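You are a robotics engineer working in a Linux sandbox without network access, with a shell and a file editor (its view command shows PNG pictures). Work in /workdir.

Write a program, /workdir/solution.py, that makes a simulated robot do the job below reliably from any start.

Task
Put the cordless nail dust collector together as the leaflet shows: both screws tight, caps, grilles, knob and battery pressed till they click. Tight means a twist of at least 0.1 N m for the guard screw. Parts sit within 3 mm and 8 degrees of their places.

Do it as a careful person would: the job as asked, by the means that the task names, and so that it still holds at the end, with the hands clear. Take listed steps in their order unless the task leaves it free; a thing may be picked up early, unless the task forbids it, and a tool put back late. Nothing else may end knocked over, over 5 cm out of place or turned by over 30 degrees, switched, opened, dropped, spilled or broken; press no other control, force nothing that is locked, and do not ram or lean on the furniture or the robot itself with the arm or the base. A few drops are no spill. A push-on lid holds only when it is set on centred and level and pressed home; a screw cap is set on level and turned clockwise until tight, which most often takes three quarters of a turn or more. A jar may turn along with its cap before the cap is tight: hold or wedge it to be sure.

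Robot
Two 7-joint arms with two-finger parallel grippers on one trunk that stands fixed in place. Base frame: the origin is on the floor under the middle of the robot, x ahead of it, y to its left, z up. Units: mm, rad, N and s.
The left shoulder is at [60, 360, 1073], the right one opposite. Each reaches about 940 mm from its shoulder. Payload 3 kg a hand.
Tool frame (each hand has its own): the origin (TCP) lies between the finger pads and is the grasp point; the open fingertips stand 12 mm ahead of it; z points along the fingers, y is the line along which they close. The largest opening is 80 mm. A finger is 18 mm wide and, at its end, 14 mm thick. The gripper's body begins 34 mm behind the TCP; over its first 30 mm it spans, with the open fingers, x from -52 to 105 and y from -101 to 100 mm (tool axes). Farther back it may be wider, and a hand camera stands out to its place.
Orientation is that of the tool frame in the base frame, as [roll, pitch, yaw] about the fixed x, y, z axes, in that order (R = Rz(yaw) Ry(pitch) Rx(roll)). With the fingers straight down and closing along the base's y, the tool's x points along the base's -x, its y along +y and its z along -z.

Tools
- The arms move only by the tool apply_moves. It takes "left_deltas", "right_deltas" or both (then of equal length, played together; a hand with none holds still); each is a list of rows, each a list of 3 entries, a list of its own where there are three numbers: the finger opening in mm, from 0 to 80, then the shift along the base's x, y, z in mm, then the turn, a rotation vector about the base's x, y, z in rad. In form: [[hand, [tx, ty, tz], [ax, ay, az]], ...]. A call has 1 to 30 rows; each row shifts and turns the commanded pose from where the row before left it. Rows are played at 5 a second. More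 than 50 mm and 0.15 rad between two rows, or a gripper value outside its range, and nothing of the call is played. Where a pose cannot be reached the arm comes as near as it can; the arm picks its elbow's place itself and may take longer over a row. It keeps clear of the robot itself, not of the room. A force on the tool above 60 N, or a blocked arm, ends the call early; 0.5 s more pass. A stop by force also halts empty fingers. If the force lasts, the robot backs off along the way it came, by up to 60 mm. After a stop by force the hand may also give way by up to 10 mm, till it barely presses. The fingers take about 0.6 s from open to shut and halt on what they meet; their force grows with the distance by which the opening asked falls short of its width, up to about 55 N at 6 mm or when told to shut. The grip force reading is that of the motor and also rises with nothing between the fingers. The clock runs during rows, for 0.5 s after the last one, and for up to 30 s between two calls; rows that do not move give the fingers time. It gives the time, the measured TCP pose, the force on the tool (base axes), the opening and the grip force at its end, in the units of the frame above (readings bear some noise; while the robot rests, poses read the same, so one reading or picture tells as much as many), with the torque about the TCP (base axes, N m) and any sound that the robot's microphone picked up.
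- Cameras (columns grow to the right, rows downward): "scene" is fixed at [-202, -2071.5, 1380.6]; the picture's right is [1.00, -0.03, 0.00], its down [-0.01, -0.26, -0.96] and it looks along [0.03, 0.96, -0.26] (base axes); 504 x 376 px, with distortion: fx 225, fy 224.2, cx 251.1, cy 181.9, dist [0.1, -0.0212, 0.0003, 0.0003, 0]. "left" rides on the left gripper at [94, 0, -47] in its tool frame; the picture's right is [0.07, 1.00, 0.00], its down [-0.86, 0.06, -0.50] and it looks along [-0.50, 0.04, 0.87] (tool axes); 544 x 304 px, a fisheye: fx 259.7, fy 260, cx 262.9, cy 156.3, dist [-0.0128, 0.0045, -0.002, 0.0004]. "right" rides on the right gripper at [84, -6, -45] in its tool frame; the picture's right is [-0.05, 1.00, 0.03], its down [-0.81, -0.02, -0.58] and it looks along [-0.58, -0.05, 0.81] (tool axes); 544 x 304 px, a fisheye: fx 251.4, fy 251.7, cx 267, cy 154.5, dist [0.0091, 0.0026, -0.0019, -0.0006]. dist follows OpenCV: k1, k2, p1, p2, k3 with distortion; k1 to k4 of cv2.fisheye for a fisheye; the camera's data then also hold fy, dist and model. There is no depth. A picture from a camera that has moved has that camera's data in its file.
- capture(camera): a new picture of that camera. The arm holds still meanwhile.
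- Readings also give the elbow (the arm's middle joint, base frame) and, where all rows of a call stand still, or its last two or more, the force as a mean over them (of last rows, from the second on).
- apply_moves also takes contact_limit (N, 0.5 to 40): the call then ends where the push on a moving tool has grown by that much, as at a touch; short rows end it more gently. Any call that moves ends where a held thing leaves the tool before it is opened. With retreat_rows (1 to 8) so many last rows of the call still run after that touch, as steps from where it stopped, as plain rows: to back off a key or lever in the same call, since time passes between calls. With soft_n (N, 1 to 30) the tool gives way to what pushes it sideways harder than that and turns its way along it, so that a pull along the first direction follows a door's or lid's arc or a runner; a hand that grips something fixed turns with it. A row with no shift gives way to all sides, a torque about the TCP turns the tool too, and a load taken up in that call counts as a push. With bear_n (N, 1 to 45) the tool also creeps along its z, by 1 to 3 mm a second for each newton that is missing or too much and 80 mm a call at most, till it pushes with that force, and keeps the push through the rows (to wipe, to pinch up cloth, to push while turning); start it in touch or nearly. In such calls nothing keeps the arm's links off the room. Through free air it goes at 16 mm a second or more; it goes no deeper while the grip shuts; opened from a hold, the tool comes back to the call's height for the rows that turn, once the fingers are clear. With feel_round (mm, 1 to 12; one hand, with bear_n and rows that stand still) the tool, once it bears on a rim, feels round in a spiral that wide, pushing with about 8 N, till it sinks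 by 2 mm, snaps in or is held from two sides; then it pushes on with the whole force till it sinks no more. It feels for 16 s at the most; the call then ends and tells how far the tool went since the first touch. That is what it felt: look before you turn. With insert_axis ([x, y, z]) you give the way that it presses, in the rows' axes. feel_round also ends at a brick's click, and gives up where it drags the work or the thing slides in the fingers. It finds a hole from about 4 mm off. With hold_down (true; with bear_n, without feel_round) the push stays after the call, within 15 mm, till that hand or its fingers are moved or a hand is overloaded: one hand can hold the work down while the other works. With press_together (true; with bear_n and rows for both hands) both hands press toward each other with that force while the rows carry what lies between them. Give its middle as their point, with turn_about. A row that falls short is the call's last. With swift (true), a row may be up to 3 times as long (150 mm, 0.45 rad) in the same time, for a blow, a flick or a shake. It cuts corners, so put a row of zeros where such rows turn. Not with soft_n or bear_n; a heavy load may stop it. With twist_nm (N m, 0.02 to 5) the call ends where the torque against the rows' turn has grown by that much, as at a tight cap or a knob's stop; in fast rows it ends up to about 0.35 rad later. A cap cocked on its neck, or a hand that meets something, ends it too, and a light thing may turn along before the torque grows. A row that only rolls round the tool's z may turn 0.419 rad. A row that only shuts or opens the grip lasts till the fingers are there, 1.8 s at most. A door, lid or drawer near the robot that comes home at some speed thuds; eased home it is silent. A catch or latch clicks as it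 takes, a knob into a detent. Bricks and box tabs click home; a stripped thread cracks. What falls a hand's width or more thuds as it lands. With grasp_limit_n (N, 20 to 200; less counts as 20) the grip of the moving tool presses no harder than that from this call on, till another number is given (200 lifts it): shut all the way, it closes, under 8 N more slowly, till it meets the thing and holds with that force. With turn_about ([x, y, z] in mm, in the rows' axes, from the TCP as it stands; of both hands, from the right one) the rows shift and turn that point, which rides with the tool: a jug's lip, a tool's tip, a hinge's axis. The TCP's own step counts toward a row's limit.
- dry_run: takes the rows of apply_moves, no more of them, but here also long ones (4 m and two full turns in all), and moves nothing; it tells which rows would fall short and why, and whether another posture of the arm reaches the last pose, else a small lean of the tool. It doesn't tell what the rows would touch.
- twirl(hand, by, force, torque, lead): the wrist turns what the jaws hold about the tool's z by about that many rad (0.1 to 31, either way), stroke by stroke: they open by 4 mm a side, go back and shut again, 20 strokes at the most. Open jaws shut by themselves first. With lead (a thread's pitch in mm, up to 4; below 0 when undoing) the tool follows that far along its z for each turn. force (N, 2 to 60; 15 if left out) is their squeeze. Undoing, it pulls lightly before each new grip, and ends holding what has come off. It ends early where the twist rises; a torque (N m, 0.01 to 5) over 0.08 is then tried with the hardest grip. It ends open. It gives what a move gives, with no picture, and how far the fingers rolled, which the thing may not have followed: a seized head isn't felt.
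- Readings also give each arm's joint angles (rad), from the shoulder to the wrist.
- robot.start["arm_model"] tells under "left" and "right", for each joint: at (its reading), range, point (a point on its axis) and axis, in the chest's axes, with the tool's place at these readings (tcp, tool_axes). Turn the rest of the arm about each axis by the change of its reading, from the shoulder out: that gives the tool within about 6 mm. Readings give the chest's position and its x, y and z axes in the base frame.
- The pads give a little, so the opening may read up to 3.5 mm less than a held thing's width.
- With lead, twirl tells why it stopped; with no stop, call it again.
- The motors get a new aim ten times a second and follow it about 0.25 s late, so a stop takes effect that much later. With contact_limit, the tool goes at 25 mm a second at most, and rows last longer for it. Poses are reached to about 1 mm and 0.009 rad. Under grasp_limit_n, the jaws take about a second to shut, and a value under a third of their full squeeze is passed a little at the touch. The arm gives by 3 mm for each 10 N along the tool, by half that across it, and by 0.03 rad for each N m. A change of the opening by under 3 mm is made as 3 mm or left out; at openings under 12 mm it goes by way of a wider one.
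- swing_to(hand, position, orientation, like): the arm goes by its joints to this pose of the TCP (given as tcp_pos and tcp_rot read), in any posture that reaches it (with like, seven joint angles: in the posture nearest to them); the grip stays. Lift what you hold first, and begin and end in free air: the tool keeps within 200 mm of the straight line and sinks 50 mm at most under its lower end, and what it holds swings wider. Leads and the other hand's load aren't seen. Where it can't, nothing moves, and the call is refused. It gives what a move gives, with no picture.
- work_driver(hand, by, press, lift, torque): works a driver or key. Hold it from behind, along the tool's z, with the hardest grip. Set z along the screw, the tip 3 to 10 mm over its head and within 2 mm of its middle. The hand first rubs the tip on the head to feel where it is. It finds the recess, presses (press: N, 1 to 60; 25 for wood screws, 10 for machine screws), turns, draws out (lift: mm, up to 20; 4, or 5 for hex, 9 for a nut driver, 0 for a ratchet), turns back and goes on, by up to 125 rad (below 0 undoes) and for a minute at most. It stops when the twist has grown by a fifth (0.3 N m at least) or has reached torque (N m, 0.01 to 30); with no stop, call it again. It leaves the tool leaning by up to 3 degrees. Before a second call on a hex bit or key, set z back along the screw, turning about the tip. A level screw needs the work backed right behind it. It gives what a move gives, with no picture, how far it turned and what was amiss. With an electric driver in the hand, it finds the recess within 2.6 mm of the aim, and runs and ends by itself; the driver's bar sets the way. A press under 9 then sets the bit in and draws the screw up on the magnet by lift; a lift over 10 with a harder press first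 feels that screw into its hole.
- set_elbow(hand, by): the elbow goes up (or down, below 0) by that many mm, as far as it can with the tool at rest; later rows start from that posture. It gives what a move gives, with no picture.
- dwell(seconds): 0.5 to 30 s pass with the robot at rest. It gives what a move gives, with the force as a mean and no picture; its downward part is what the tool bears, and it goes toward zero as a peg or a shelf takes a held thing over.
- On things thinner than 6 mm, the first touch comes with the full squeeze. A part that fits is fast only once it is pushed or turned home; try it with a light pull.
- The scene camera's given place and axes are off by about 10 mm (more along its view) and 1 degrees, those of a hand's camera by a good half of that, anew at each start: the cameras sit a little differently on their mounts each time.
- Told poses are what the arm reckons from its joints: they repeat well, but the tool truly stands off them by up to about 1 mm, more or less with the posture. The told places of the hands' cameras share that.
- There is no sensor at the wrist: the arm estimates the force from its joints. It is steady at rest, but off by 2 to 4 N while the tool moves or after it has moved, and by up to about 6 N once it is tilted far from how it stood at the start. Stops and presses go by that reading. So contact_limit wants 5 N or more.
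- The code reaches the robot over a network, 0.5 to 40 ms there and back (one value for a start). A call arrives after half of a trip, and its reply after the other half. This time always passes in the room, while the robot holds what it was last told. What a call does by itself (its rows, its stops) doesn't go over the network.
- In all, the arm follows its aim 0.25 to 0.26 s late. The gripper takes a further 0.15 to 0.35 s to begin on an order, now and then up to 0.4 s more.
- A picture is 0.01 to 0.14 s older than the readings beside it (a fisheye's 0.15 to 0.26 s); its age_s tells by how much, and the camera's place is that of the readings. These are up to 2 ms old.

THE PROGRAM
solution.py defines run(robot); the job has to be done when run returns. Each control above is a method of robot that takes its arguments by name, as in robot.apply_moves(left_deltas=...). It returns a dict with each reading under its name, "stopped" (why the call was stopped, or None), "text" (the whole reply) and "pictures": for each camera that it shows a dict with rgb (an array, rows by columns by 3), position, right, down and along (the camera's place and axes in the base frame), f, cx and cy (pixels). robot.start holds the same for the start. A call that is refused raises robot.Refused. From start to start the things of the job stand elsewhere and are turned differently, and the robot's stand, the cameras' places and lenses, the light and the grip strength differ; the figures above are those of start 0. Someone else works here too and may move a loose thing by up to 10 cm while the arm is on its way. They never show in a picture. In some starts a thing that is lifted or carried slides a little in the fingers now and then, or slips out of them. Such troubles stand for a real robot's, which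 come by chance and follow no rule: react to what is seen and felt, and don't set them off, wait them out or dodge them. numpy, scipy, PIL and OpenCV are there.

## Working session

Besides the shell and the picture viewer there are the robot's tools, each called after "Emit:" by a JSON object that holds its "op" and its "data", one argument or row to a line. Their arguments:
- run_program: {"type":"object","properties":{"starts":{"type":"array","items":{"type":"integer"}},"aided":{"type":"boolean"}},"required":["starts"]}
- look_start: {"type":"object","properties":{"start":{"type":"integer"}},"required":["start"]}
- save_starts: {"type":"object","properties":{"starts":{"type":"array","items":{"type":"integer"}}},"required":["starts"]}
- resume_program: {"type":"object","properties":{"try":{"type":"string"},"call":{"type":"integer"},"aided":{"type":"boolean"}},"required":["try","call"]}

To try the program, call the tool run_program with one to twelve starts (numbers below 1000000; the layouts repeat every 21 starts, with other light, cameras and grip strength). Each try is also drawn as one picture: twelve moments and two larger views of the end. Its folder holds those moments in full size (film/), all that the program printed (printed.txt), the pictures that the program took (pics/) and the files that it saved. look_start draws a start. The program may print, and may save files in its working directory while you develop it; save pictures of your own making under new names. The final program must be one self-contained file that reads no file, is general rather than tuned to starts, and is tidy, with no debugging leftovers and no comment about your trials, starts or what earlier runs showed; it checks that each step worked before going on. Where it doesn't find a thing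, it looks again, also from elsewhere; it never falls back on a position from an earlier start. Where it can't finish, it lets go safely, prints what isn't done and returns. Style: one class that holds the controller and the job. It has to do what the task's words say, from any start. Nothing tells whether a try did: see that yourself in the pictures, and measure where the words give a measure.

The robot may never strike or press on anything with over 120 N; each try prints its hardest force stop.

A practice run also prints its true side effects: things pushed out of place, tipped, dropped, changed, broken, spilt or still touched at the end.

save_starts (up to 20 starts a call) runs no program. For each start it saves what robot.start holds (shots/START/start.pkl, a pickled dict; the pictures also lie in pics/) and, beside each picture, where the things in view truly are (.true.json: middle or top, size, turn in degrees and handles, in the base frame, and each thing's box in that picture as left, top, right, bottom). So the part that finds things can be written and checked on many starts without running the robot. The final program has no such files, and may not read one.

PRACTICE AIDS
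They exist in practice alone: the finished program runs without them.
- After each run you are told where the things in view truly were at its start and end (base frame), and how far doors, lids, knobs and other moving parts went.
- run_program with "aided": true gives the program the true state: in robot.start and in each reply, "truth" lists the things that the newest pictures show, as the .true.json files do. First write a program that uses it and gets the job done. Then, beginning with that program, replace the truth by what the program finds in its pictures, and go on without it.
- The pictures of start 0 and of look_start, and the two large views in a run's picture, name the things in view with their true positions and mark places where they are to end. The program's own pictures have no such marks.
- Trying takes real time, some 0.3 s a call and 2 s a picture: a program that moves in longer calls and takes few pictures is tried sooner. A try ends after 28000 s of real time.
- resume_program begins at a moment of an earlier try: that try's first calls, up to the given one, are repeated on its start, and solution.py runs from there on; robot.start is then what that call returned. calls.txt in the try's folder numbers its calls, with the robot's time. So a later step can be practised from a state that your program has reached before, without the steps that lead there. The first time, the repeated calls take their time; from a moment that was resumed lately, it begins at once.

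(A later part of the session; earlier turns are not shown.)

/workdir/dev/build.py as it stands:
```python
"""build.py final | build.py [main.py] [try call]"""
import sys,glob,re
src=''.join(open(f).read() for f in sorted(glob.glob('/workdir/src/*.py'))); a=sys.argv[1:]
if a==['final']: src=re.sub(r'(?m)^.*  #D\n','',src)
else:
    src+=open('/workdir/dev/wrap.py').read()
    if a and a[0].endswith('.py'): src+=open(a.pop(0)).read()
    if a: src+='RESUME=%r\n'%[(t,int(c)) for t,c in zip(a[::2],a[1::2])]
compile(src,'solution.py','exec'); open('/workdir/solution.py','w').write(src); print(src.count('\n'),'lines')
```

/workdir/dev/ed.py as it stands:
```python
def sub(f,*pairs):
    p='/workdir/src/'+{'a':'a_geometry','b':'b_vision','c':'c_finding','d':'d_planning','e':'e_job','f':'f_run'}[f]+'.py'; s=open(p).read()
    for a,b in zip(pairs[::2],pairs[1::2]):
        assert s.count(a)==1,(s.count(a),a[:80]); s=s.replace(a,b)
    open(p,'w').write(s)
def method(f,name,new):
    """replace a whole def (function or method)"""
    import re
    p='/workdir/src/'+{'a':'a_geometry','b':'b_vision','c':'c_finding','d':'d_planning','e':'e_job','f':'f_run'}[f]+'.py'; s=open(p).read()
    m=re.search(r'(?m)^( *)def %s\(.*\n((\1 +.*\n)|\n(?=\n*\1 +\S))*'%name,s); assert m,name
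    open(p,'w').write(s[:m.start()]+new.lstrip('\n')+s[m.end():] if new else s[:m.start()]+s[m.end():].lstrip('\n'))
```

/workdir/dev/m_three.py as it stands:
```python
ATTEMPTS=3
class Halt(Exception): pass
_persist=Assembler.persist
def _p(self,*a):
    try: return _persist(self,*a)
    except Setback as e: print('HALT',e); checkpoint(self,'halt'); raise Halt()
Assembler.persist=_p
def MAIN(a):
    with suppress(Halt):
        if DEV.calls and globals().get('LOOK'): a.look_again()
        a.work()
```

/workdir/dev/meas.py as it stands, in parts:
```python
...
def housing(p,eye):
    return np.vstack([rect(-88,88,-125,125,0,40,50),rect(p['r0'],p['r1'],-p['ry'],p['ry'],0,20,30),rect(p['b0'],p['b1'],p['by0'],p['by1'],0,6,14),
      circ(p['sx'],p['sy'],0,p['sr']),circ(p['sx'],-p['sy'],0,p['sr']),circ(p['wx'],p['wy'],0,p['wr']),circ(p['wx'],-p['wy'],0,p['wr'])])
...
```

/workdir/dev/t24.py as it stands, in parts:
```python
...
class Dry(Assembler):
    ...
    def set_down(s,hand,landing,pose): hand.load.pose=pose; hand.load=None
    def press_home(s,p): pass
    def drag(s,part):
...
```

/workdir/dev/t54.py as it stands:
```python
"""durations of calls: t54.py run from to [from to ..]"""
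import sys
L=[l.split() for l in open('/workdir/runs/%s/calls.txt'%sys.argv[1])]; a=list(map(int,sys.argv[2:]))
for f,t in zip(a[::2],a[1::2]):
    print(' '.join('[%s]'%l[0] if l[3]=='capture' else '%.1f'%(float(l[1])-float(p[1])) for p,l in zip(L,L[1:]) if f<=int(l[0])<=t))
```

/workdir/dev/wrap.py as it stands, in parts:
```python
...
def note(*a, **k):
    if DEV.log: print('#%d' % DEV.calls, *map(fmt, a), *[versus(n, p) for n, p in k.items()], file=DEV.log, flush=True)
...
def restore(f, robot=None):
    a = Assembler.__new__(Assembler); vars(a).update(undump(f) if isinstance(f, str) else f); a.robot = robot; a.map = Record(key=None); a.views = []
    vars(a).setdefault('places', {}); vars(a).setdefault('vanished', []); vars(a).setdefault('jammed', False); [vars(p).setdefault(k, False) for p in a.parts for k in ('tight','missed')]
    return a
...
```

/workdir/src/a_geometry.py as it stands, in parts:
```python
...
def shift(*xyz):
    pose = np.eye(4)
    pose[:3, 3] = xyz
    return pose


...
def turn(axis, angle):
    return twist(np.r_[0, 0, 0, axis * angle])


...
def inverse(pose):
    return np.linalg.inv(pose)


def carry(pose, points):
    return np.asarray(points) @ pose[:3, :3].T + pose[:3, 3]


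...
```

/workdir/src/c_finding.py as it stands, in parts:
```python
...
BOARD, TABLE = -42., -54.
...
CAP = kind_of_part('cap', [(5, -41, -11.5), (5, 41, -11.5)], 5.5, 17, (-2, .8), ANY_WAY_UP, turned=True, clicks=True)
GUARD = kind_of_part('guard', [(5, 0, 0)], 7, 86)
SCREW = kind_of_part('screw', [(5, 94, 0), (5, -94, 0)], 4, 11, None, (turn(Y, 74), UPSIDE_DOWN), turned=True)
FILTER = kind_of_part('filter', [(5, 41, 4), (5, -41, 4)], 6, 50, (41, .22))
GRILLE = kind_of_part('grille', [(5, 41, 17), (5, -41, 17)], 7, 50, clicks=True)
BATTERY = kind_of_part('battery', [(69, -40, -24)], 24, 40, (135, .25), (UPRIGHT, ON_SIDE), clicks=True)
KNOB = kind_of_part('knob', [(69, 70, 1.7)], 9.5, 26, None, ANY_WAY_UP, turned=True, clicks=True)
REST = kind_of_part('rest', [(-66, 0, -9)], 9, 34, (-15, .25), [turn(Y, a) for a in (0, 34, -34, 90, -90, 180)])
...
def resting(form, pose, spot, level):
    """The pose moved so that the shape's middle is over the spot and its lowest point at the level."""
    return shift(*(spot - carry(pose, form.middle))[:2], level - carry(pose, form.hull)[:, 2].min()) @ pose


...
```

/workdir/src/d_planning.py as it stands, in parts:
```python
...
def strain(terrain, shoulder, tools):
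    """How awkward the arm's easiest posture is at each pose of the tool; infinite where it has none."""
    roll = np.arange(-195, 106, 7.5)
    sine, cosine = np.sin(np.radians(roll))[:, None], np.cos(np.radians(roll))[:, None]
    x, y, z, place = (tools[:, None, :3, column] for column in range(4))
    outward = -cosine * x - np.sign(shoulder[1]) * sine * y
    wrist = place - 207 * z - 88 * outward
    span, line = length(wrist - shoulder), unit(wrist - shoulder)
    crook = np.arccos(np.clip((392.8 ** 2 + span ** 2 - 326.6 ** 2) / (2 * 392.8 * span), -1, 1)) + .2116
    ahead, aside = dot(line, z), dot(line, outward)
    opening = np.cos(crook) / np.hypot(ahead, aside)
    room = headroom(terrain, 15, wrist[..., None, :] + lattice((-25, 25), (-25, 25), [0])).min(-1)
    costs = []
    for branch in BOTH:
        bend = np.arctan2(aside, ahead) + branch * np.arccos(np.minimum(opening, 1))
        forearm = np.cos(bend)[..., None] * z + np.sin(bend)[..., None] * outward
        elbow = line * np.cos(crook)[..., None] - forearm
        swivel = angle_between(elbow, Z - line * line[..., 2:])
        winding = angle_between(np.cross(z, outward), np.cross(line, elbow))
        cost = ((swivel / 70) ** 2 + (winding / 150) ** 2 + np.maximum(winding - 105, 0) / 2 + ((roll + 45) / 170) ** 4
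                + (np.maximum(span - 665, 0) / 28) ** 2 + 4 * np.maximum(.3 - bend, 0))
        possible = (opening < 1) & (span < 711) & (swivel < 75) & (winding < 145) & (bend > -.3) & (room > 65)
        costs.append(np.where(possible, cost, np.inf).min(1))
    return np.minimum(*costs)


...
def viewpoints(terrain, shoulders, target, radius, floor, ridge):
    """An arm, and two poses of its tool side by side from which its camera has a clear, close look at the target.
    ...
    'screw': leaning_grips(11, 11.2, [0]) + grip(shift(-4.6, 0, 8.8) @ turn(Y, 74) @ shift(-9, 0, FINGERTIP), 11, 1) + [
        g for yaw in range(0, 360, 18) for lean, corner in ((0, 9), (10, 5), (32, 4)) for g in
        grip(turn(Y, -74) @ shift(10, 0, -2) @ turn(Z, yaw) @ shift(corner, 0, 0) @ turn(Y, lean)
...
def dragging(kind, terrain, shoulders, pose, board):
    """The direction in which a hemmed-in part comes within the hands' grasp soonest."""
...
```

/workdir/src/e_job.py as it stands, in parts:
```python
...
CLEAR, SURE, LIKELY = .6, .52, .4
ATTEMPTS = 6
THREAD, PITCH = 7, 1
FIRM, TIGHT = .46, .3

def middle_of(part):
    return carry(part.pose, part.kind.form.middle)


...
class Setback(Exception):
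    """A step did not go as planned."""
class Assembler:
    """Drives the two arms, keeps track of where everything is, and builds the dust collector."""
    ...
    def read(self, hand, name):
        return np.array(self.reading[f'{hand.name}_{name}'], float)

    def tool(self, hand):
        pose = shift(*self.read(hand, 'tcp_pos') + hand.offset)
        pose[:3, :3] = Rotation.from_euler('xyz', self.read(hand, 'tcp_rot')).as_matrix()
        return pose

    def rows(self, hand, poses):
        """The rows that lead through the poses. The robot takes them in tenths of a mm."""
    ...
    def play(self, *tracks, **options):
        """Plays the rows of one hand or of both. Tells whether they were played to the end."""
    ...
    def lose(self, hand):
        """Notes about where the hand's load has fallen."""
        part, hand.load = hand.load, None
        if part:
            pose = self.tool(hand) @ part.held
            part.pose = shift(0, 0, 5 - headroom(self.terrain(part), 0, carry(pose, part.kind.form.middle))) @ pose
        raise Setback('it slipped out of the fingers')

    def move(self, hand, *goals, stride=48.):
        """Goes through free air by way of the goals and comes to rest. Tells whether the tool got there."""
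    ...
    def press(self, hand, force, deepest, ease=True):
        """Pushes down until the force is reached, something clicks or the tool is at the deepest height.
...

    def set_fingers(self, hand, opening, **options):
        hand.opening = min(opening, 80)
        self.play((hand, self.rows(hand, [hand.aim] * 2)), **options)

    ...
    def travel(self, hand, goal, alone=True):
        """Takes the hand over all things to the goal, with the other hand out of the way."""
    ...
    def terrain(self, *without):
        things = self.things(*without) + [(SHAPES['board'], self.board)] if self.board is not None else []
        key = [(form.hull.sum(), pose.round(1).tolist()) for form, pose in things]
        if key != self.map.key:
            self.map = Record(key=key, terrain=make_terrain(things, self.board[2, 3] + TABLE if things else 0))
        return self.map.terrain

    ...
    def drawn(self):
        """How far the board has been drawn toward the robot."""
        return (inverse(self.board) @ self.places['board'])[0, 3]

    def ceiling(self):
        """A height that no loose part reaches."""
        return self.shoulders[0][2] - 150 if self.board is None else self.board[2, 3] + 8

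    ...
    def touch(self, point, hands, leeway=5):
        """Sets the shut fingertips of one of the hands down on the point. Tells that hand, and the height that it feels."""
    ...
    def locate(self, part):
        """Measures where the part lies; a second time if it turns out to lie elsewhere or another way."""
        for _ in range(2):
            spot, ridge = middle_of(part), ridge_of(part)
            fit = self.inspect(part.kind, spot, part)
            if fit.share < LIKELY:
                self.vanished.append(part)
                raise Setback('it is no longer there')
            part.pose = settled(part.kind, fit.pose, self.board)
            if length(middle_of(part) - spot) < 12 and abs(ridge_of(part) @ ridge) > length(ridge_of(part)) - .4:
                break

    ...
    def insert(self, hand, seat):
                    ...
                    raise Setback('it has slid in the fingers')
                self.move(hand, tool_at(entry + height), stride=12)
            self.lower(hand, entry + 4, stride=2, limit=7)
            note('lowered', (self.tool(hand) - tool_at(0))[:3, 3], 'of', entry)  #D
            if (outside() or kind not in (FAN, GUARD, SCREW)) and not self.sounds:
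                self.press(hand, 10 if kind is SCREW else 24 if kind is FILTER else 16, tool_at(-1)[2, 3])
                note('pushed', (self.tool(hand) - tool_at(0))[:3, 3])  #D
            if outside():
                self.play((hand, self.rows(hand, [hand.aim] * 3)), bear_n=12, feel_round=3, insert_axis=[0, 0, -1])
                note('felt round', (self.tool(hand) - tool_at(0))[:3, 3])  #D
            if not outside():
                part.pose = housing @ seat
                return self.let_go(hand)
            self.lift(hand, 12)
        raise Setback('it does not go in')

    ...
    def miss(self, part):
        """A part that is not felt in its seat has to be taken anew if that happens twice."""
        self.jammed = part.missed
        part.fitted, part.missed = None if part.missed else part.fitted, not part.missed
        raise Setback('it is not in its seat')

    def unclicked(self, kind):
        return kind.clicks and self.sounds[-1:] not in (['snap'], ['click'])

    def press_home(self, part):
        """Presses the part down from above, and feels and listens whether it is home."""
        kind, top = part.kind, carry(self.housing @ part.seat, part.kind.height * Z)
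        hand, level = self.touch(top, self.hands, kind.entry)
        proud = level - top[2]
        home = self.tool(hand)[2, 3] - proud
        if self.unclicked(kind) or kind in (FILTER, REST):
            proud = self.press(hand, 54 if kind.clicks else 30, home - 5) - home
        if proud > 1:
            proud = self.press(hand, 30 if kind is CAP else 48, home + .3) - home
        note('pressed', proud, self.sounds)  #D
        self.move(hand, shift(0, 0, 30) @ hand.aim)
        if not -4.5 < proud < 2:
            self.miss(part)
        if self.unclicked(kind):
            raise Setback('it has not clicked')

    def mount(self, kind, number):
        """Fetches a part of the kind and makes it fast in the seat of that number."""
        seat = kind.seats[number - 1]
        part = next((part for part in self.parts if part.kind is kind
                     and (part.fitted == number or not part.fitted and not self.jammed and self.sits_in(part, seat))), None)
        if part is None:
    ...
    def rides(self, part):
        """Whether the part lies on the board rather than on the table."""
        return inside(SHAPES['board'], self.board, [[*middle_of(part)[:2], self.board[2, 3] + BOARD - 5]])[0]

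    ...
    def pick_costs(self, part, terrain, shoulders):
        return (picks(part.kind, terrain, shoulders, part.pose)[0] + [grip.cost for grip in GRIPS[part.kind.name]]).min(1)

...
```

```bash
cd /workdir && sed -n 330,400p src/d_planning.py; ls runs/055_start69/ck*; cat > dev/t58.py <<'E'
exec(open('/workdir/dev/off.py').read())
a=restore('/workdir/runs/055_start69/ck0263.pk' if os.path.exists('/workdir/runs/055_start69/ck0263.pk') else sorted(glob.glob('/workdir/runs/055_start69/ck*'))[-2])
p=max((p for p in a.parts if p.kind is SCREW),key=lambda p:middle_of(p)[1]); print(middle_of(p),a.shoulders,a.board[2,3]+TABLE)
for x in (879,883,886):
    o=[]
    for yaw in range(0,360,30):
        p.pose=resting(SCREW.form,turn(Z,yaw)@SCREW.attitudes[0],np.array([x,-48,0.]),a.board[2,3]+TABLE)
        o.append('%.0f'%a.pick_costs(p,a.terrain(p),a.shoulders).min())
    print(middle_of(p),*o,'drag %.1f'%dragging(SCREW,a.terrain(p),a.shoulders,p.pose,a.board).cost,'view %.1f'%viewpoints(a.terrain(),a.shoulders,middle_of(p),8,a.ceiling(),np.zeros(3)).cost)
E
python3 dev/t58.py
```

```text
    poses = np.array([pose @ spin for group in groups for pose in group for spin in spins])
    floors = np.repeat([carry(pose, kind.form.hull)[:, 2].min() for group in groups for pose in group], len(spins) * len(grips))
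    tilts = np.repeat([angle_between(pose[:3, 2], group[0][:3, 2]) for group in groups for pose in group], len(spins))
    tools = (poses[:, None] @ np.array([g.tool for g in grips])).reshape(-1, 4, 4)
    costs = appraise(terrain, shoulders, tools, np.tile([g.width for g in grips], len(poses)), floors)
    costs = costs.reshape(len(shoulders), len(poses), -1) + tilts[:, None] / 12
    ends = np.cumsum([0] + [len(group) * len(spins) for group in groups])
    return (np.array([costs[:, a:b].min(1) for a, b in zip(ends, ends[1:])]),
            np.array([poses[a + costs[:, a:b].argmin(1)] for a, b in zip(ends, ends[1:])]))


def picks(kind, terrain, shoulders, pose):
    """For each arm and each grip: the least cost of taking the part, and its pose once the fingers have shut.

    The shutting fingers can roll the wrist rest a little.
    """
    rolls = (0, 10, -10, 20, -20) if kind is REST and pose[2, 2] < .99 else [0]
    costs, poses = holds(kind, terrain, shoulders, [[pose @ shift(0, 0, 21) @ turn(Y, a) @ shift(0, 0, -21) for a in rolls]], kind.spins)
    return costs[0], poses[0]


def dragging(kind, terrain, shoulders, pose, board):
    """The direction in which a hemmed-in part comes within the hands' grasp soonest."""
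    ways, hull = np.array([(board @ turn(Z, angle))[:3, 0] for angle in range(0, 360, 30)]), carry(pose, kind.form.sparse)
    costs, least = np.full((1, len(ways)), np.inf), min(headroom(terrain, 0, hull).min(), 0) - 3
    for index, way in enumerate(ways):
        for distance in (12, 24, 45, 75):
            if distance > 8 * costs.min() or headroom(terrain, 0, hull + np.arange(3, distance, 3)[:, None, None] * way).min() < least:
                break
            cost = picks(kind, terrain, shoulders, shift(*distance * way) @ pose)[0].min() + distance / 8
            costs[0, index] = min(costs[0, index], cost)
    return cheapest(costs, ways)


def next_hop(kind, terrain, shoulders, start, goal, stops, doubts, aside=False):
    """The first pick and place on the cheapest way from start to goal, by way of any of the stops.

    doubts adds a cost for each arm and grip at the start. With aside, the hop must end on a stop.
    """
    grips, places = GRIPS[kind.name], [goal] + stops
    costs, poses = {}, {}
    for action, groups in (('take', [[s.pose] for s in places]), ('put', [s.landings for s in places])):
        found = [holds(kind, terrain, shoulders, some, spins) for some, spins in
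                 ((groups[:1], kind.spins), (groups[1:], HALF_TURNS)) if some]
        costs[action], poses[action] = (np.concatenate(column) for column in zip(*found))
    costs['put'] += [[[s.cost + (g.cost if g.seats or not s.seat else np.inf) for g in grips]] for s in places]
    remaining = np.r_[0, np.full(len(stops), 50. if aside else np.inf)]
    for _ in range(3):
        onward = (costs['put'] + remaining[:, None, None]).min(0)
        remaining = np.minimum(remaining, (costs['take'] + onward).min((1, 2)))
    remaining[0] = np.inf if aside else 0
    first, spun = picks(kind, terrain, shoulders, start)
    total = first + doubts + costs['put'] + remaining[:, None, None]
    place, arm, way = np.unravel_index(total.argmin(), total.shape)
    return Record(cost=total.min(), arm=arm, way=way, grip=grips[way], start=spun[arm, way],
                  end=poses['put'][place, arm, way], stop=places[place])


def driver_stroke(terrain, shoulder, head, held, bearing):
    """The poses of the screwdriver, its tip on a screw's head, along a good quarter of a clockwise turn.

    The fingers point about bearing degrees inward of the arm's own direction, which keeps the wrist bent.
    """
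    poses = head @ DRIVER.spins[::-1]
    tools = poses @ inverse(held)
    best = carry(turn(Z, -bearing * np.sign(shoulder[1])), head[:3, 3] - shoulder)
    costs = appraise(terrain, [shoulder], tools, np.full(36, 33))[0] + (angle_between(tools[:, :2, 2], best[:2]) / 60) ** 2
    strokes = (np.arange(36)[:, None] + np.arange(11)) % 36
    return cheapest(costs[strokes].mean(1)[None], poses[strokes])
runs/055_start69/ck0000.pk
runs/055_start69/ck0044.pk
runs/055_start69/ck0135.pk
runs/055_start69/ck0153.pk
runs/055_start69/ck0172.pk
runs/055_start69/ck0206.pk
runs/055_start69/ck0239.pk
runs/055_start69/ck0262.pk
runs/055_start69/ck0411.pk
[762.43 -39.16 744.21] [array([  60.1,  360. , 1073.1]), array([  60.1, -360. , 1073.1])] 728.2320094608064
[879.   -48.   732.21] inf inf inf inf inf inf inf inf inf inf inf inf drag 4.5 view 6.1
[883.   -48.   732.21] inf inf inf inf inf inf inf inf inf inf inf inf drag 5.2 view 6.2
[886.   -48.   732.21] inf inf inf inf inf inf inf inf inf inf inf inf drag 5.5 view 6.4
```

```bash
cd /workdir && cat > /tmp/e2.py <<'E'
exec(open('/workdir/dev/ed.py').read())
sub('d',"((0, 9), (10, 5), (32, 4))","((0, 9), (10, 5), (32, 4), (44, 2.5))",
 "+ (np.maximum(span - 665, 0) / 28) ** 2 + 4 * np.maximum(.3 - bend, 0))","+ (np.maximum(span - 665, 0) / 28) ** 2 + 40 * (span > 711) + 4 * np.maximum(.3 - bend, 0))",
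 "(span < 711)","(span < 717)")
sub('e',"""                self.vanished.append(part)
                raise""","""                if self.rides(part) and carry(inverse(self.board), spot)[0] > BRINK:
                    part.pose = shift(*(self.drawn() + 8) * self.board[:3, 0]) @ part.pose
                self.vanished.append(part)
                raise""",
 '''"""Measures where the part lies; a second time if it turns out to lie elsewhere or another way."""''',
 '''"""Measures where the part lies; a second time if it turns out to lie elsewhere or another way.

        A part that is gone from the board's back edge has most likely stayed behind as the board was drawn.
        """''',
 "ATTEMPTS = 6\n","ATTEMPTS = 6\nBRINK = 140\n")
E
python3 /tmp/e2.py; python3 dev/t58.py; grep -n "def screw\|'screw':" -A4 src/a_geometry.py | head -20; cat dev/off.py | head -12
```

```text
[762.43 -39.16 744.21] [array([  60.1,  360. , 1073.1]), array([  60.1, -360. , 1073.1])] 728.2320094608064
[879.   -48.   732.21] 48 50 51 51 51 10 8 9 11 11 51 50 drag 4.4 view 6.1
[883.   -48.   732.21] 49 inf 51 51 51 50 48 50 51 51 51 50 drag 4.8 view 6.2
[886.   -48.   732.21] inf inf inf inf inf 50 48 50 51 51 inf inf drag 5.0 view 6.4
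214:    'screw': shape(cylinder(0, 0, 1.7, 0, 2.5), cylinder(0, 0, 2.7, 2.5, 11), cylinder(0, 0, 5.2, 11, 15, .3),
215-                   hole(0, 0, 15, 3), shiny=True),
216-    'filter': shape(box(0, 0, 35, 25, 0, 20)),
217-    'grille': shape(box(0, 0, 38, 28, 0, 11), *[box(x, 0, 2.75, 21.5, 11, 11) for x in spread(28, 9.2)]),
218-    'battery': shape(box(0, 0, 10, 30, 0, 46)),
"""offline helpers"""
import glob,sys
exec(''.join(open(f).read() for f in sorted(glob.glob('/workdir/src/*.py')))+open('/workdir/dev/wrap.py').read())
np.set_printoptions(precision=2,suppress=True,linewidth=170)
def rundir(n,r='*'): return sorted(glob.glob('/workdir/runs/%s_start%s'%(r,n)))[-1]
def view(d,call):
    v,s=undump('%s/v%04d.pk'%(d if '/' in d else '/workdir/runs/'+d,call)); return unpack(v),restore(s)
def surveyed(n):
    d=os.path.dirname(sorted(glob.glob('/workdir/runs/*_start%d/close.pk'%n))[-1]); V,s=undump(d+'/survey.pk'); return d,[unpack(v) for v in V],restore(s)
def truths(views):
    T=[]
    for v in views[::-1]:
```

```bash
cd /workdir && cat > dev/t59.py <<'E'
"""how proud at the touch before pressing home"""
import sys,glob,re,collections
R=collections.defaultdict(list)
for f in sorted(glob.glob('/workdir/runs/%s/log.txt'%sys.argv[1])):
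    task='';seq=[]
    for l in open(f):
        m=re.match(r'#\d+ ===== fit (\w+)',l)
        if m: task=m[1]
        m=re.match(r'\s+(\d+) [lr] n(\d+) \S+ \[(.*?)\] F \[(.*?)\] \S+ w([\d.]+)',l)
        if m:
            if 'conta=' in l: seq=[]
            seq.append((float(m[3].split()[2]),float(m[4].split()[2])))
        m=re.match(r'#(\d+) pressed (\S+)',l)
        if m: R[task].append((float(m[2])+seq[0][0]-seq[max(len(seq)-2,0)][0],float(m[2]),max(s[1] for s in seq),f.split('/')[-2]+':'+m[1]))
for k,v in R.items(): v.sort(); print(k,len(v),'median %.1f'%v[len(v)//2][0],'p90 %.1f'%v[len(v)*9//10][0],' '.join('%.1f>%.1f/%.0fN(%s)'%a for a in v[-7:]),'\n')
E
python3 dev/t59.py '0[45][0-9]*'; python3 dev/t54.py 055_start73 645 662; grep -n "^CAP\|^GRILLE\|^KNOB\|^BATTERY\|^GUARD\|^FILTER\|^REST\|^def kind" -A1 src/*.py | cut -c1-220
```

```text
rest 61 median -0.0 p90 0.2 0.2>0.1/27N(046_start18:778) 0.3>0.0/27N(046_start5:735) 0.4>0.3/28N(047_start28:843) 0.5>0.4/28N(055_start28:785) 0.6>0.4/30N(047_start22:836) 6.1>5.8/47N(050_start36:870) 6.4>5.8/46N(050_start36:909) 

cap 145 median 0.9 p90 1.2 1.4>-0.2/36N(055_start69:238) 1.4>-0.4/36N(046_start42:118) 1.4>-0.4/43N(049_start44:276) 1.4>-0.2/31N(047_start24:161) 1.4>-0.2/21N(045_start3:124) 1.5>-0.1/29N(055_start28:185) 1.5>-0.4/23N(043_start3:128) 

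guard 73 median -0.0 p90 0.3 0.3>0.3/-1N(047_start27:174) 0.3>0.3/4N(048_start36:171) 0.4>0.4/-1N(055_start28:207) 0.4>0.4/1N(046_start18:161) 0.4>0.4/2N(047_start22:185) 0.5>0.5/-0N(046_start5:186) 0.6>0.6/1N(051_start50:209) 

filter 117 median -0.3 p90 1.5 1.8>-0.4/27N(043_start1:429) 3.2>2.7/48N(049_start44:777) 3.8>3.0/48N(049_start44:818) 3.9>3.0/47N(049_start44:904) 4.0>3.0/50N(049_start44:861) 4.3>3.3/47N(050_start36:590) 4.5>-0.7/28N(050_start36:623) 

grille 121 median 0.9 p90 1.2 1.3>-0.5/36N(051_start50:709) 1.4>-0.0/22N(046_start42:616) 1.4>0.1/3N(052_start53:595) 1.5>-0.3/24N(052_start56:699) 1.5>-0.4/40N(046_start5:582) 1.6>-0.7/33N(048_start38:604) 1.7>-0.4/39N(046_start5:616) 

battery 55 median 7.5 p90 13.5 8.7>-0.2/30N(047_start27:666) 13.5>0.1/30N(045_start15:762) 14.5>-0.1/37N(052_start70:743) 14.9>-0.3/28N(051_start62:737) 15.4>0.2/31N(046_start11:646) 15.9>-0.2/32N(043_start12:588) 16.3>0.0/30N(052_start53:686) 

knob 56 median 0.4 p90 0.7 0.7>-0.8/43N(052_start55:880) 0.7>-0.7/38N(052_start70:778) 0.8>-0.6/41N(047_start28:794) 0.8>-0.8/39N(047_start25:774) 0.8>-0.7/44N(046_start18:740) 0.8>-0.5/14N(052_start53:717) 0.8>-0.5/22N(048_start31:840) 

0.7 1.3 1.0 [648] 2.6 2.4 0.8 0.7 0.7 0.8 0.7 0.7 1.0 0.7 1.0 4.6 [661] 1.7
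src/c_finding.py:10:def kind_of_part(name, seats, entry, breadth, tint=None, attitudes=(UPRIGHT,), turned=False, clicks=False):
src/c_finding.py-11-    """entry: how far above its seat the part begins to fit. tint: its hue and saturation. turned: it is round."""
--
src/c_finding.py:20:CAP = kind_of_part('cap', [(5, -41, -11.5), (5, 41, -11.5)], 5.5, 17, (-2, .8), ANY_WAY_UP, turned=True, clicks=True)
src/c_finding.py:21:GUARD = kind_of_part('guard', [(5, 0, 0)], 7, 86)
src/c_finding.py-22-SCREW = kind_of_part('screw', [(5, 94, 0), (5, -94, 0)], 4, 11, None, (turn(Y, 74), UPSIDE_DOWN), turned=True)
src/c_finding.py:23:FILTER = kind_of_part('filter', [(5, 41, 4), (5, -41, 4)], 6, 50, (41, .22))
src/c_finding.py:24:GRILLE = kind_of_part('grille', [(5, 41, 17), (5, -41, 17)], 7, 50, clicks=True)
src/c_finding.py:25:BATTERY = kind_of_part('battery', [(69, -40, -24)], 24, 40, (135, .25), (UPRIGHT, ON_SIDE), clicks=True)
src/c_finding.py:26:KNOB = kind_of_part('knob', [(69, 70, 1.7)], 9.5, 26, None, ANY_WAY_UP, turned=True, clicks=True)
src/c_finding.py:27:REST = kind_of_part('rest', [(-66, 0, -9)], 9, 34, (-15, .25), [turn(Y, a) for a in (0, 34, -34, 90, -90, 180)])
src/c_finding.py-28-DRIVER = kind_of_part('driver', [], 0, 26, (28, .6), [turn(Y, 87.6)], turned=True)
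```

```bash
cd /workdir && cat > /tmp/e3.py <<'E'
exec(open('/workdir/dev/ed.py').read())
method('e','press_home','''    def press_home(self, part):
        """Presses the part down from above, and feels and listens whether it is home.

        A part that hangs high above its catch is only eased down, since a hard push would end in a blow.
        """
        kind, top = part.kind, carry(self.housing @ part.seat, part.kind.height * Z)
        hand, level = self.touch(top, self.hands, kind.entry)
        home, catch = self.tool(hand)[2, 3] + top[2] - level, kind.entry if kind in (FILTER, BATTERY) else 3
        if level > top[2] + catch and self.press(hand, 20, home + catch) > home + catch:
            self.feel_round(hand)
        proud = self.tool(hand)[2, 3] - home
        if proud < catch and (self.unclicked(kind) or kind in (FILTER, REST)):
            proud = self.press(hand, 54 if kind.clicks else 30, home - 5) - home
        if 1 < proud < catch:
            proud = self.press(hand, 30 if kind is CAP else 48, home + .3) - home
        note('pressed', proud, self.sounds, 'from', level - top[2])  #D
        self.move(hand, shift(0, 0, 30) @ hand.aim)
        if not -4.5 < proud < 2:
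            self.miss(part)
        if self.unclicked(kind):
            raise Setback('it has not clicked')
''')
sub('e',"""                self.play((hand, self.rows(hand, [hand.aim] * 3)), bear_n=12, feel_round=3, insert_axis=[0, 0, -1])
""","""                self.feel_round(hand)
""","""    def set_fingers(self""","""    def feel_round(self, hand):
        self.play((hand, self.rows(hand, [hand.aim] * 3)), bear_n=12, feel_round=3, insert_axis=[0, 0, -1])

    def set_fingers(self""")
E
python3 /tmp/e3.py; cat > dev/m_mix.py <<'E'
N=int(os.getcwd().split('start')[-1])
DROPPED=set()
if N%21!=6:
    _ins=Assembler.insert
    def _i(self,hand,seat):
        part=hand.load; key=(part.kind.name,round(seat[1,3]/20))
        if part.kind in (GRILLE,GUARD,KNOB) and key not in DROPPED:
            DROPPED.add(key); rng=np.random.default_rng(N+len(DROPPED)); self.sounds.clear()
            self.travel(hand,self.housing@shift(*rng.normal(0,1.2,2),part.kind.entry+(27 if part.kind is GRILLE else 8))@seat@inverse(part.held))
            note('DROP',part); self.set_fingers(hand,self.read(hand,'width')+10); self.lose(hand)
        return _ins(self,hand,seat)
    Assembler.insert=_i
exec(open('/workdir/dev/m_three.py').read()); ATTEMPTS=5
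E
python3 dev/build.py dev/m_mix.py; timeout 500 python3 dev/t24.py 1 6 13 16 20 2>&1 | cut -c1-260
```

```text
2145 lines
1 29s scrL10(0,0)> [-90] scrR12(0,0)> d1 d2 filR5(10,10)> batR10(0,0)> batR6(45,45)> [89]
6 20s resR4(0,0)> [-90] scrR7(0,74) d1 d1 filR4(0,0)> batR7(45,38)> [89]
13 39s [-90] resL10(10,0)> scrR6(0,74) d1 d1 batR12(0,0)> batR6(32,58)> [89]
16 35s capR15(44,26)> [-128] capR8(46,24)> scrR8(0,0)> scrR11(0,0)> d1 d4 griR7(28,42) batR7(32,58)> [128]
20 37s capR8(44,34)> capR17(44,26)> scrL11(0,0)> [-90] capR8(46,24)> scrR12(0,0)> d1 d2 batR8(45,45)> resR7(0,0) [89]
```

Emit:
{"op": "run_program", "data": {
  "starts": [69,27,90,68,72,73,74,75],
  "aided": true
}}

```text
start 69: the program ran to its end; ended at 1604 s after 568 calls; force stops 0; side effects: dx board hangs over the edge; picture: runs/056_start69/film.png
truly, at the start (base frame, mm): fan guard middle [797.0, 142.0, 752.0], turned 85.0 degrees; fan wheel middle [717.0, 307.0, 749.0], turned 20.0 degrees; filter cartridge middle [808.0, -310.0, 750.0], turned -176.0 degrees; fan wheel middle [561.0, 3.0, 749.0], turned -66.0 degrees; filter cartridge middle [787.0, -422.0, 750.0], turned -79.0 degrees; wrist rest middle [563.0, 181.0, 757.0], turned 94.0 degrees; filter grille middle [817.0, -501.0, 746.0], turned -96.0 degrees; hub cap middle [577.0, -185.0, 745.0], turned -154.0 degrees; guard screw middle [744.0, -513.0, 744.0], turned -2.0 degrees; filter grille middle [698.0, -565.0, 746.0], turned 49.0 degrees; speed knob middle [720.0, -316.0, 748.0], turned 159.0 degrees; battery pack middle [786.0, -565.0, 750.0], turned 164.0 degrees; cross screwdriver middle [587.0, -417.0, 756.0], turned -91.0 degrees; dust collector housing middle [714.0, -130.0, 767.0],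 turned -91.0 degrees; dust collector board middle [709.0, -130.0, 742.0], turned -91.0 degrees
truly, at the end (base frame, mm): fan guard middle [611.0, -127.0, 794.0], turned 90.0 degrees; filter cartridge middle [707.0, -304.0, 750.0], turned -175.0 degrees; filter cartridge middle [689.0, -417.0, 750.0], turned -78.0 degrees; wrist rest middle [572.0, -445.0, 757.0], turned 60.0 degrees; guard screw middle [880.0, -47.0, 732.0], turned -87.0 degrees; filter grille middle [723.0, -495.0, 746.0], turned -95.0 degrees; guard screw middle [653.0, -510.0, 744.0], turned -42.0 degrees; filter grille middle [604.0, -562.0, 746.0], turned 51.0 degrees; speed knob middle [618.0, -312.0, 748.0], turned 160.0 degrees; battery pack middle [693.0, -560.0, 750.0], turned 165.0 degrees; cross screwdriver middle [485.0, -417.0, 756.0], turned -90.0 degrees; dust collector housing middle [605.0, -127.0, 767.0], turned -90.0 degrees; dust collector board middle [600.0, -127.0, 742.0], turned -90.0 degrees
HALT a screw is nowhere to be seen
sim 1604 real 2889 cpu 859 calls 568 rss 539

start 27: the program ran to its end; ended at 1087 s after 451 calls; force stops 0; side effects: dx guard is still touched; dx board hangs over the edge; picture: runs/056_start27/film.png
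truly, at the start (base frame, mm): fan guard middle [797.0, 142.0, 752.0], turned 85.0 degrees; fan wheel middle [717.0, 307.0, 749.0], turned 20.0 degrees; filter cartridge middle [808.0, -310.0, 750.0], turned -176.0 degrees; fan wheel middle [561.0, 3.0, 749.0], turned -66.0 degrees; filter cartridge middle [787.0, -422.0, 750.0], turned -79.0 degrees; wrist rest middle [563.0, 181.0, 757.0], turned 94.0 degrees; filter grille middle [817.0, -501.0, 746.0], turned -96.0 degrees; hub cap middle [577.0, -184.0, 745.0], turned -154.0 degrees; guard screw middle [744.0, -513.0, 744.0], turned -2.0 degrees; filter grille middle [698.0, -564.0, 746.0], turned 49.0 degrees; speed knob middle [720.0, -316.0, 748.0], turned 159.0 degrees; battery pack middle [786.0, -565.0, 750.0], turned 164.0 degrees; dust collector housing middle [714.0, -130.0, 767.0], turned -91.0 degrees
truly, at the end (base frame, mm): fan guard middle [616.0, -126.0, 794.0], turned 90.0 degrees; fan wheel middle [616.0, -85.0, 761.0], turned 20.0 degrees; filter cartridge middle [711.0, -304.0, 750.0], turned -175.0 degrees; fan wheel middle [616.0, -167.0, 761.0], turned -88.0 degrees; filter cartridge middle [692.0, -416.0, 750.0], turned -78.0 degrees; wrist rest middle [578.0, -443.0, 757.0], turned 60.0 degrees; hub cap middle [616.0, -85.0, 776.0], turned 114.0 degrees; guard screw middle [881.0, -47.0, 732.0], turned 49.0 degrees; filter grille middle [726.0, -494.0, 746.0], turned -95.0 degrees; guard screw middle [617.0, -32.0, 783.0], turned 109.0 degrees; filter grille middle [607.0, -560.0, 746.0], turned 50.0 degrees; speed knob middle [622.0, -311.0, 748.0], turned 160.0 degrees; dust collector leaflet middle [1006.0, -45.0, 861.0], turned -93.0 degrees; dust collector housing middle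 [611.0, -126.0, 767.0], turned -90.0 degrees; dust collector board middle [606.0, -126.0, 742.0], turned -91.0 degrees; practice hand stand middle [739.0, -131.0, 420.0], turned -91.0 degrees
HALT the arm does not get there
sim 1086 real 1849 cpu 335 calls 451 rss 532

start 90: the program ran to its end; ended at 1954 s after 956 calls; force stops 0; side effects: none; picture: runs/056_start90/film.png
truly, at the start (base frame, mm): fan guard middle [797.0, 142.0, 752.0], turned 85.0 degrees; fan wheel middle [717.0, 307.0, 749.0], turned 20.0 degrees; filter cartridge middle [808.0, -310.0, 750.0], turned -176.0 degrees; fan wheel middle [561.0, 3.0, 749.0], turned -66.0 degrees; filter cartridge middle [787.0, -422.0, 750.0], turned -79.0 degrees; wrist rest middle [563.0, 181.0, 757.0], turned 94.0 degrees; filter grille middle [817.0, -501.0, 746.0], turned -96.0 degrees; hub cap middle [577.0, -184.0, 745.0], turned -154.0 degrees; guard screw middle [745.0, -513.0, 744.0], turned -2.0 degrees; filter grille middle [698.0, -564.0, 746.0], turned 49.0 degrees; speed knob middle [720.0, -316.0, 748.0], turned 159.0 degrees; battery pack middle [786.0, -565.0, 750.0], turned 164.0 degrees; cross screwdriver middle [587.0, -417.0, 756.0], turned -91.0 degrees; dust collector housing middle [714.0, -130.0, 767.0], turned -91.0 degrees; dust collector board middle [709.0, -130.0, 742.0], turned -91.0 degrees
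truly, at the end (base frame, mm): fan guard middle [718.0, -131.0, 794.0], turned 89.0 degrees; filter cartridge middle [717.0, -172.0, 796.0], turned 89.0 degrees; filter cartridge middle [719.0, -90.0, 796.0], turned -91.0 degrees; wrist rest middle [646.0, -129.0, 790.0], turned 89.0 degrees; guard screw middle [717.0, -225.0, 783.0], turned 39.0 degrees; filter grille middle [717.0, -172.0, 804.0], turned -91.0 degrees; guard screw middle [720.0, -37.0, 783.0], turned 54.0 degrees; filter grille middle [719.0, -90.0, 804.0], turned 89.0 degrees; speed knob middle [783.0, -62.0, 791.0], turned 124.0 degrees; battery pack middle [781.0, -172.0, 781.0], turned 89.0 degrees; cross screwdriver middle [594.0, -419.0, 756.0], turned -90.0 degrees
sim 1954 real 3711 cpu 542 calls 956 rss 532

start 68: the program ran to its end; ended at 2095 s after 986 calls; force stops 1, the hardest at 60 N; side effects: none; picture: runs/056_start68/film.png
truly, at the start (base frame, mm): fan guard middle [858.0, 258.0, 752.0], turned -177.0 degrees; fan wheel middle [678.0, 312.0, 749.0], turned -41.0 degrees; filter cartridge middle [851.0, -279.0, 750.0], turned -143.0 degrees; fan wheel middle [721.0, 169.0, 749.0], turned -64.0 degrees; filter cartridge middle [884.0, -379.0, 750.0], turned -143.0 degrees; wrist rest middle [609.0, 205.0, 759.0], turned 128.0 degrees; hub cap middle [781.0, 90.0, 745.0], turned 175.0 degrees; filter grille middle [902.0, -491.0, 746.0], turned 89.0 degrees; hub cap middle [550.0, 219.0, 745.0], turned -138.0 degrees; filter grille middle [775.0, -459.0, 746.0], turned -37.0 degrees; speed knob middle [614.0, -189.0, 748.0], turned 161.0 degrees; battery pack middle [772.0, -341.0, 750.0], turned 138.0 degrees; cross screwdriver middle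 [651.0, -381.0, 756.0], turned -85.0 degrees; dust collector housing middle [745.0, -82.0, 767.0], turned -85.0 degrees; dust collector board middle [740.0, -82.0, 742.0], turned -85.0 degrees
truly, at the end (base frame, mm): fan guard middle [750.0, -82.0, 794.0], turned -84.0 degrees; filter cartridge middle [746.0, -41.0, 796.0], turned -84.0 degrees; filter cartridge middle [754.0, -122.0, 796.0], turned -84.0 degrees; wrist rest middle [678.0, -89.0, 790.0], turned 96.0 degrees; guard screw middle [758.0, -176.0, 783.0], turned -135.0 degrees; filter grille middle [754.0, -122.0, 805.0], turned -85.0 degrees; guard screw middle [740.0, 11.0, 783.0], turned 50.0 degrees; filter grille middle [746.0, -41.0, 805.0], turned -84.0 degrees; speed knob middle [806.0, -6.0, 791.0], turned -8.0 degrees; battery pack middle [817.0, -116.0, 781.0], turned 95.0 degrees; cross screwdriver middle [654.0, -385.0, 756.0], turned -84.0 degrees
sim 2096 real 3884 cpu 592 calls 986 rss 536

start 72: the program ran to its end; ended at 2250 s after 1071 calls; force stops 1, the hardest at 60 N; side effects: none; picture: runs/056_start72/film.png
truly, at the start (base frame, mm): fan guard middle [807.0, 122.0, 743.0], turned -90.0 degrees; fan wheel middle [703.0, 270.0, 740.0], turned 74.0 degrees; filter cartridge middle [859.0, -461.0, 741.0], turned 149.0 degrees; fan wheel middle [691.0, 91.0, 740.0], turned 136.0 degrees; filter cartridge middle [733.0, -447.0, 741.0], turned -17.0 degrees; wrist rest middle [569.0, 172.0, 747.0], turned 71.0 degrees; hub cap middle [646.0, 43.0, 736.0], turned 74.0 degrees; filter grille middle [820.0, -599.0, 737.0], turned 34.0 degrees; hub cap middle [592.0, 37.0, 736.0], turned 137.0 degrees; guard screw middle [683.0, -453.0,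 735.0], turned -56.0 degrees; filter grille middle [714.0, -605.0, 736.0], turned 126.0 degrees; speed knob middle [596.0, -138.0, 739.0], turned -24.0 degrees; battery pack middle [586.0, -262.0, 741.0], turned 177.0 degrees; dust collector housing middle [719.0, -161.0, 758.0], turned -91.0 degrees; dust collector board middle [714.0, -161.0, 733.0], turned -91.0 degrees; cross screwdriver middle [597.0, -449.0, 747.0], turned -91.0 degrees
truly, at the end (base frame, mm): fan guard middle [724.0, -162.0, 785.0], turned -91.0 degrees; filter cartridge middle [723.0, -204.0, 787.0], turned -91.0 degrees; filter cartridge middle [724.0, -121.0, 787.0], turned 90.0 degrees; wrist rest middle [652.0, -162.0, 781.0], turned 89.0 degrees; guard screw middle [725.0, -68.0, 774.0], turned 34.0 degrees; filter grille middle [723.0, -204.0, 795.0], turned -90.0 degrees; filter grille middle [724.0, -121.0, 795.0], turned 90.0 degrees; speed knob middle [788.0, -93.0, 782.0], turned 106.0 degrees; battery pack middle [787.0, -203.0, 772.0], turned 89.0 degrees; cross screwdriver middle [597.0, -450.0, 747.0], turned -91.0 degrees
sim 2250 real 4112 cpu 733 calls 1071 rss 514

start 73: the program ran to its end; ended at 2491 s after 1057 calls; force stops 4, the hardest at 60 N; side effects: none; picture: runs/056_start73/film.png
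truly, at the start (base frame, mm): fan guard middle [864.0, 233.0, 748.0], turned -2.0 degrees; fan wheel middle [589.0, 34.0, 745.0], turned -23.0 degrees; filter cartridge middle [838.0, -265.0, 745.0], turned -94.0 degrees; fan wheel middle [567.0, 305.0, 745.0], turned 55.0 degrees; filter cartridge middle [689.0, -485.0, 745.0], turned -94.0 degrees; wrist rest middle [691.0, 294.0, 753.0], turned 52.0 degrees; hub cap middle [617.0, 124.0, 741.0], turned 71.0 degrees; filter grille middle [870.0, -483.0, 741.0], turned 105.0 degrees; hub cap middle [767.0, 87.0, 741.0], turned -16.0 degrees; guard screw middle [600.0, -121.0, 740.0], turned -59.0 degrees; filter grille middle [581.0, -184.0, 741.0], turned -81.0 degrees; speed knob middle [740.0, -288.0, 744.0], turned 114.0 degrees; battery pack middle [691.0, -383.0, 746.0], turned 0.0 degrees; cross screwdriver middle [633.0, -382.0, 751.0], turned -88.0 degrees; dust collector housing middle [744.0, -89.0, 762.0], turned -88.0 degrees; dust collector board middle [739.0, -89.0, 738.0], turned -88.0 degrees
truly, at the end (base frame, mm): fan guard middle [751.0, -110.0, 790.0], turned 92.0 degrees; filter cartridge middle [751.0, -69.0, 791.0], turned -88.0 degrees; filter cartridge middle [753.0, -151.0, 791.0], turned -88.0 degrees; wrist rest middle [680.0, -112.0, 785.0], turned 92.0 degrees; guard screw middle [755.0, -204.0, 778.0], turned -114.0 degrees; filter grille middle [753.0, -151.0, 800.0], turned 92.0 degrees; guard screw middle [748.0, -16.0, 778.0], turned 3.0 degrees; filter grille middle [751.0, -69.0, 800.0], turned 92.0 degrees; speed knob middle [813.0, -38.0, 787.0], turned 19.0 degrees; battery pack middle [817.0, -148.0, 777.0], turned 91.0 degrees; cross screwdriver middle [642.0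, -385.0, 751.0], turned -89.0 degrees
sim 2491 real 4607 cpu 967 calls 1056 rss 524

start 74: the program ran to its end; ended at 1994 s after 785 calls; force stops 0; side effects: dx board hangs over the edge; picture: runs/056_start74/film.png
truly, at the start (base frame, mm): fan guard middle [918.0, 192.0, 754.0], turned 143.0 degrees; fan wheel middle [733.0, 252.0, 751.0], turned -33.0 degrees; filter cartridge middle [840.0, -296.0, 751.0], turned -98.0 degrees; fan wheel middle [628.0, 31.0, 751.0], turned 160.0 degrees; filter cartridge middle [765.0, -408.0, 751.0], turned 130.0 degrees; wrist rest middle [617.0, 195.0, 757.0], turned 75.0 degrees; hub cap middle [809.0, 65.0, 747.0], turned 40.0 degrees; guard screw middle [599.0, -45.0, 746.0], turned 128.0 degrees; filter grille middle [795.0, -503.0, 747.0], turned -99.0 degrees; hub cap middle [748.0, 46.0, 747.0], turned -79.0 degrees; guard screw middle [764.0, -311.0, 746.0], turned 156.0 degrees; filter grille middle [705.0, -499.0, 747.0], turned 155.0 degrees; speed knob middle [590.0, -241.0, 750.0], turned 142.0 degrees; battery pack middle [610.0, -151.0, 752.0], turned 100.0 degrees
truly, at the end (base frame, mm): fan guard middle [668.0, -95.0, 796.0], turned 81.0 degrees; fan wheel middle [675.0, -54.0, 763.0], turned -43.0 degrees; filter cartridge middle [752.0, -287.0, 751.0], turned -98.0 degrees; fan wheel middle [662.0, -136.0, 763.0], turned 100.0 degrees; filter cartridge middle [677.0, -399.0, 751.0], turned 130.0 degrees; wrist rest middle [669.0, 149.0, 758.0], turned -156.0 degrees; guard screw middle [683.0, -2.0, 784.0], turned 55.0 degrees; filter grille middle [707.0, -495.0, 747.0], turned -99.0 degrees; hub cap middle [661.0, -136.0, 777.0], turned -120.0 degrees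; guard screw middle [653.0, -188.0, 784.0], turned -88.0 degrees; filter grille middle [617.0, -491.0, 747.0], turned 155.0 degrees; speed knob middle [500.0, -232.0, 750.0], turned 143.0 degrees; battery pack middle [519.0, -142.0, 752.0], turned 100.0 degrees; cross screwdriver middle [682.0, 254.0, 757.0], turned -140.0 degrees; dust collector housing middle [663.0, -94.0, 768.0], turned -99.0 degrees; dust collector board middle [652.0, -96.0, 744.0], turned -96.0 degrees
HALT no hand can get at it
sim 1994 real 3394 cpu 728 calls 785 rss 532

start 75: the program ran to its end; ended at 1925 s after 919 calls; force stops 0; side effects: none; picture: runs/056_start75/film.png
truly, at the start (base frame, mm): fan guard middle [897.0, 218.0, 744.0], turned 104.0 degrees; fan wheel middle [730.0, 268.0, 741.0], turned -149.0 degrees; filter cartridge middle [806.0, -326.0, 742.0], turned -155.0 degrees; fan wheel middle [713.0, 149.0, 741.0], turned -138.0 degrees; filter cartridge middle [884.0, -414.0, 742.0], turned -175.0 degrees; wrist rest middle [632.0, 195.0, 750.0], turned 90.0 degrees; hub cap middle [594.0, -22.0, 737.0], turned -176.0 degrees; guard screw middle [596.0, -237.0, 736.0], turned -168.0 degrees; filter grille middle [831.0, -545.0, 737.0], turned 120.0 degrees; hub cap middle [587.0, 199.0, 737.0], turned -120.0 degrees; guard screw middle [693.0, -584.0, 724.0], turned 29.0 degrees; filter grille middle [745.0, -475.0, 737.0], turned -83.0 degrees; speed knob middle [594.0, -103.0, 740.0], turned -89.0 degrees; battery pack middle [714.0, -394.0, 742.0], turned -14.0 degrees; dust collector housing middle [744.0, -114.0, 758.0], turned -90.0 degrees; dust collector board middle [739.0, -114.0, 734.0], turned -90.0 degrees
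truly, at the end (base frame, mm): fan guard middle [748.0, -114.0, 786.0], turned 90.0 degrees; filter cartridge middle [748.0, -155.0, 788.0], turned -90.0 degrees; filter cartridge middle [749.0, -73.0, 788.0], turned -90.0 degrees; wrist rest middle [676.0, -113.0, 781.0], turned 90.0 degrees; guard screw middle [748.0, -20.0, 774.0], turned 55.0 degrees; filter grille middle [749.0, -73.0, 796.0], turned 90.0 degrees; guard screw middle [748.0, -208.0, 774.0], turned 33.0 degrees; filter grille middle [748.0, -155.0, 796.0], turned -90.0 degrees; speed knob middle [812.0, -44.0, 783.0], turned -56.0 degrees; battery pack middle [812.0, -154.0, 773.0], turned 91.0 degrees; cross screwdriver middle [626.0, -406.0, 747.0], turned -90.0 degrees
sim 1925 real 3696 cpu 535 calls 919 rss 527
```

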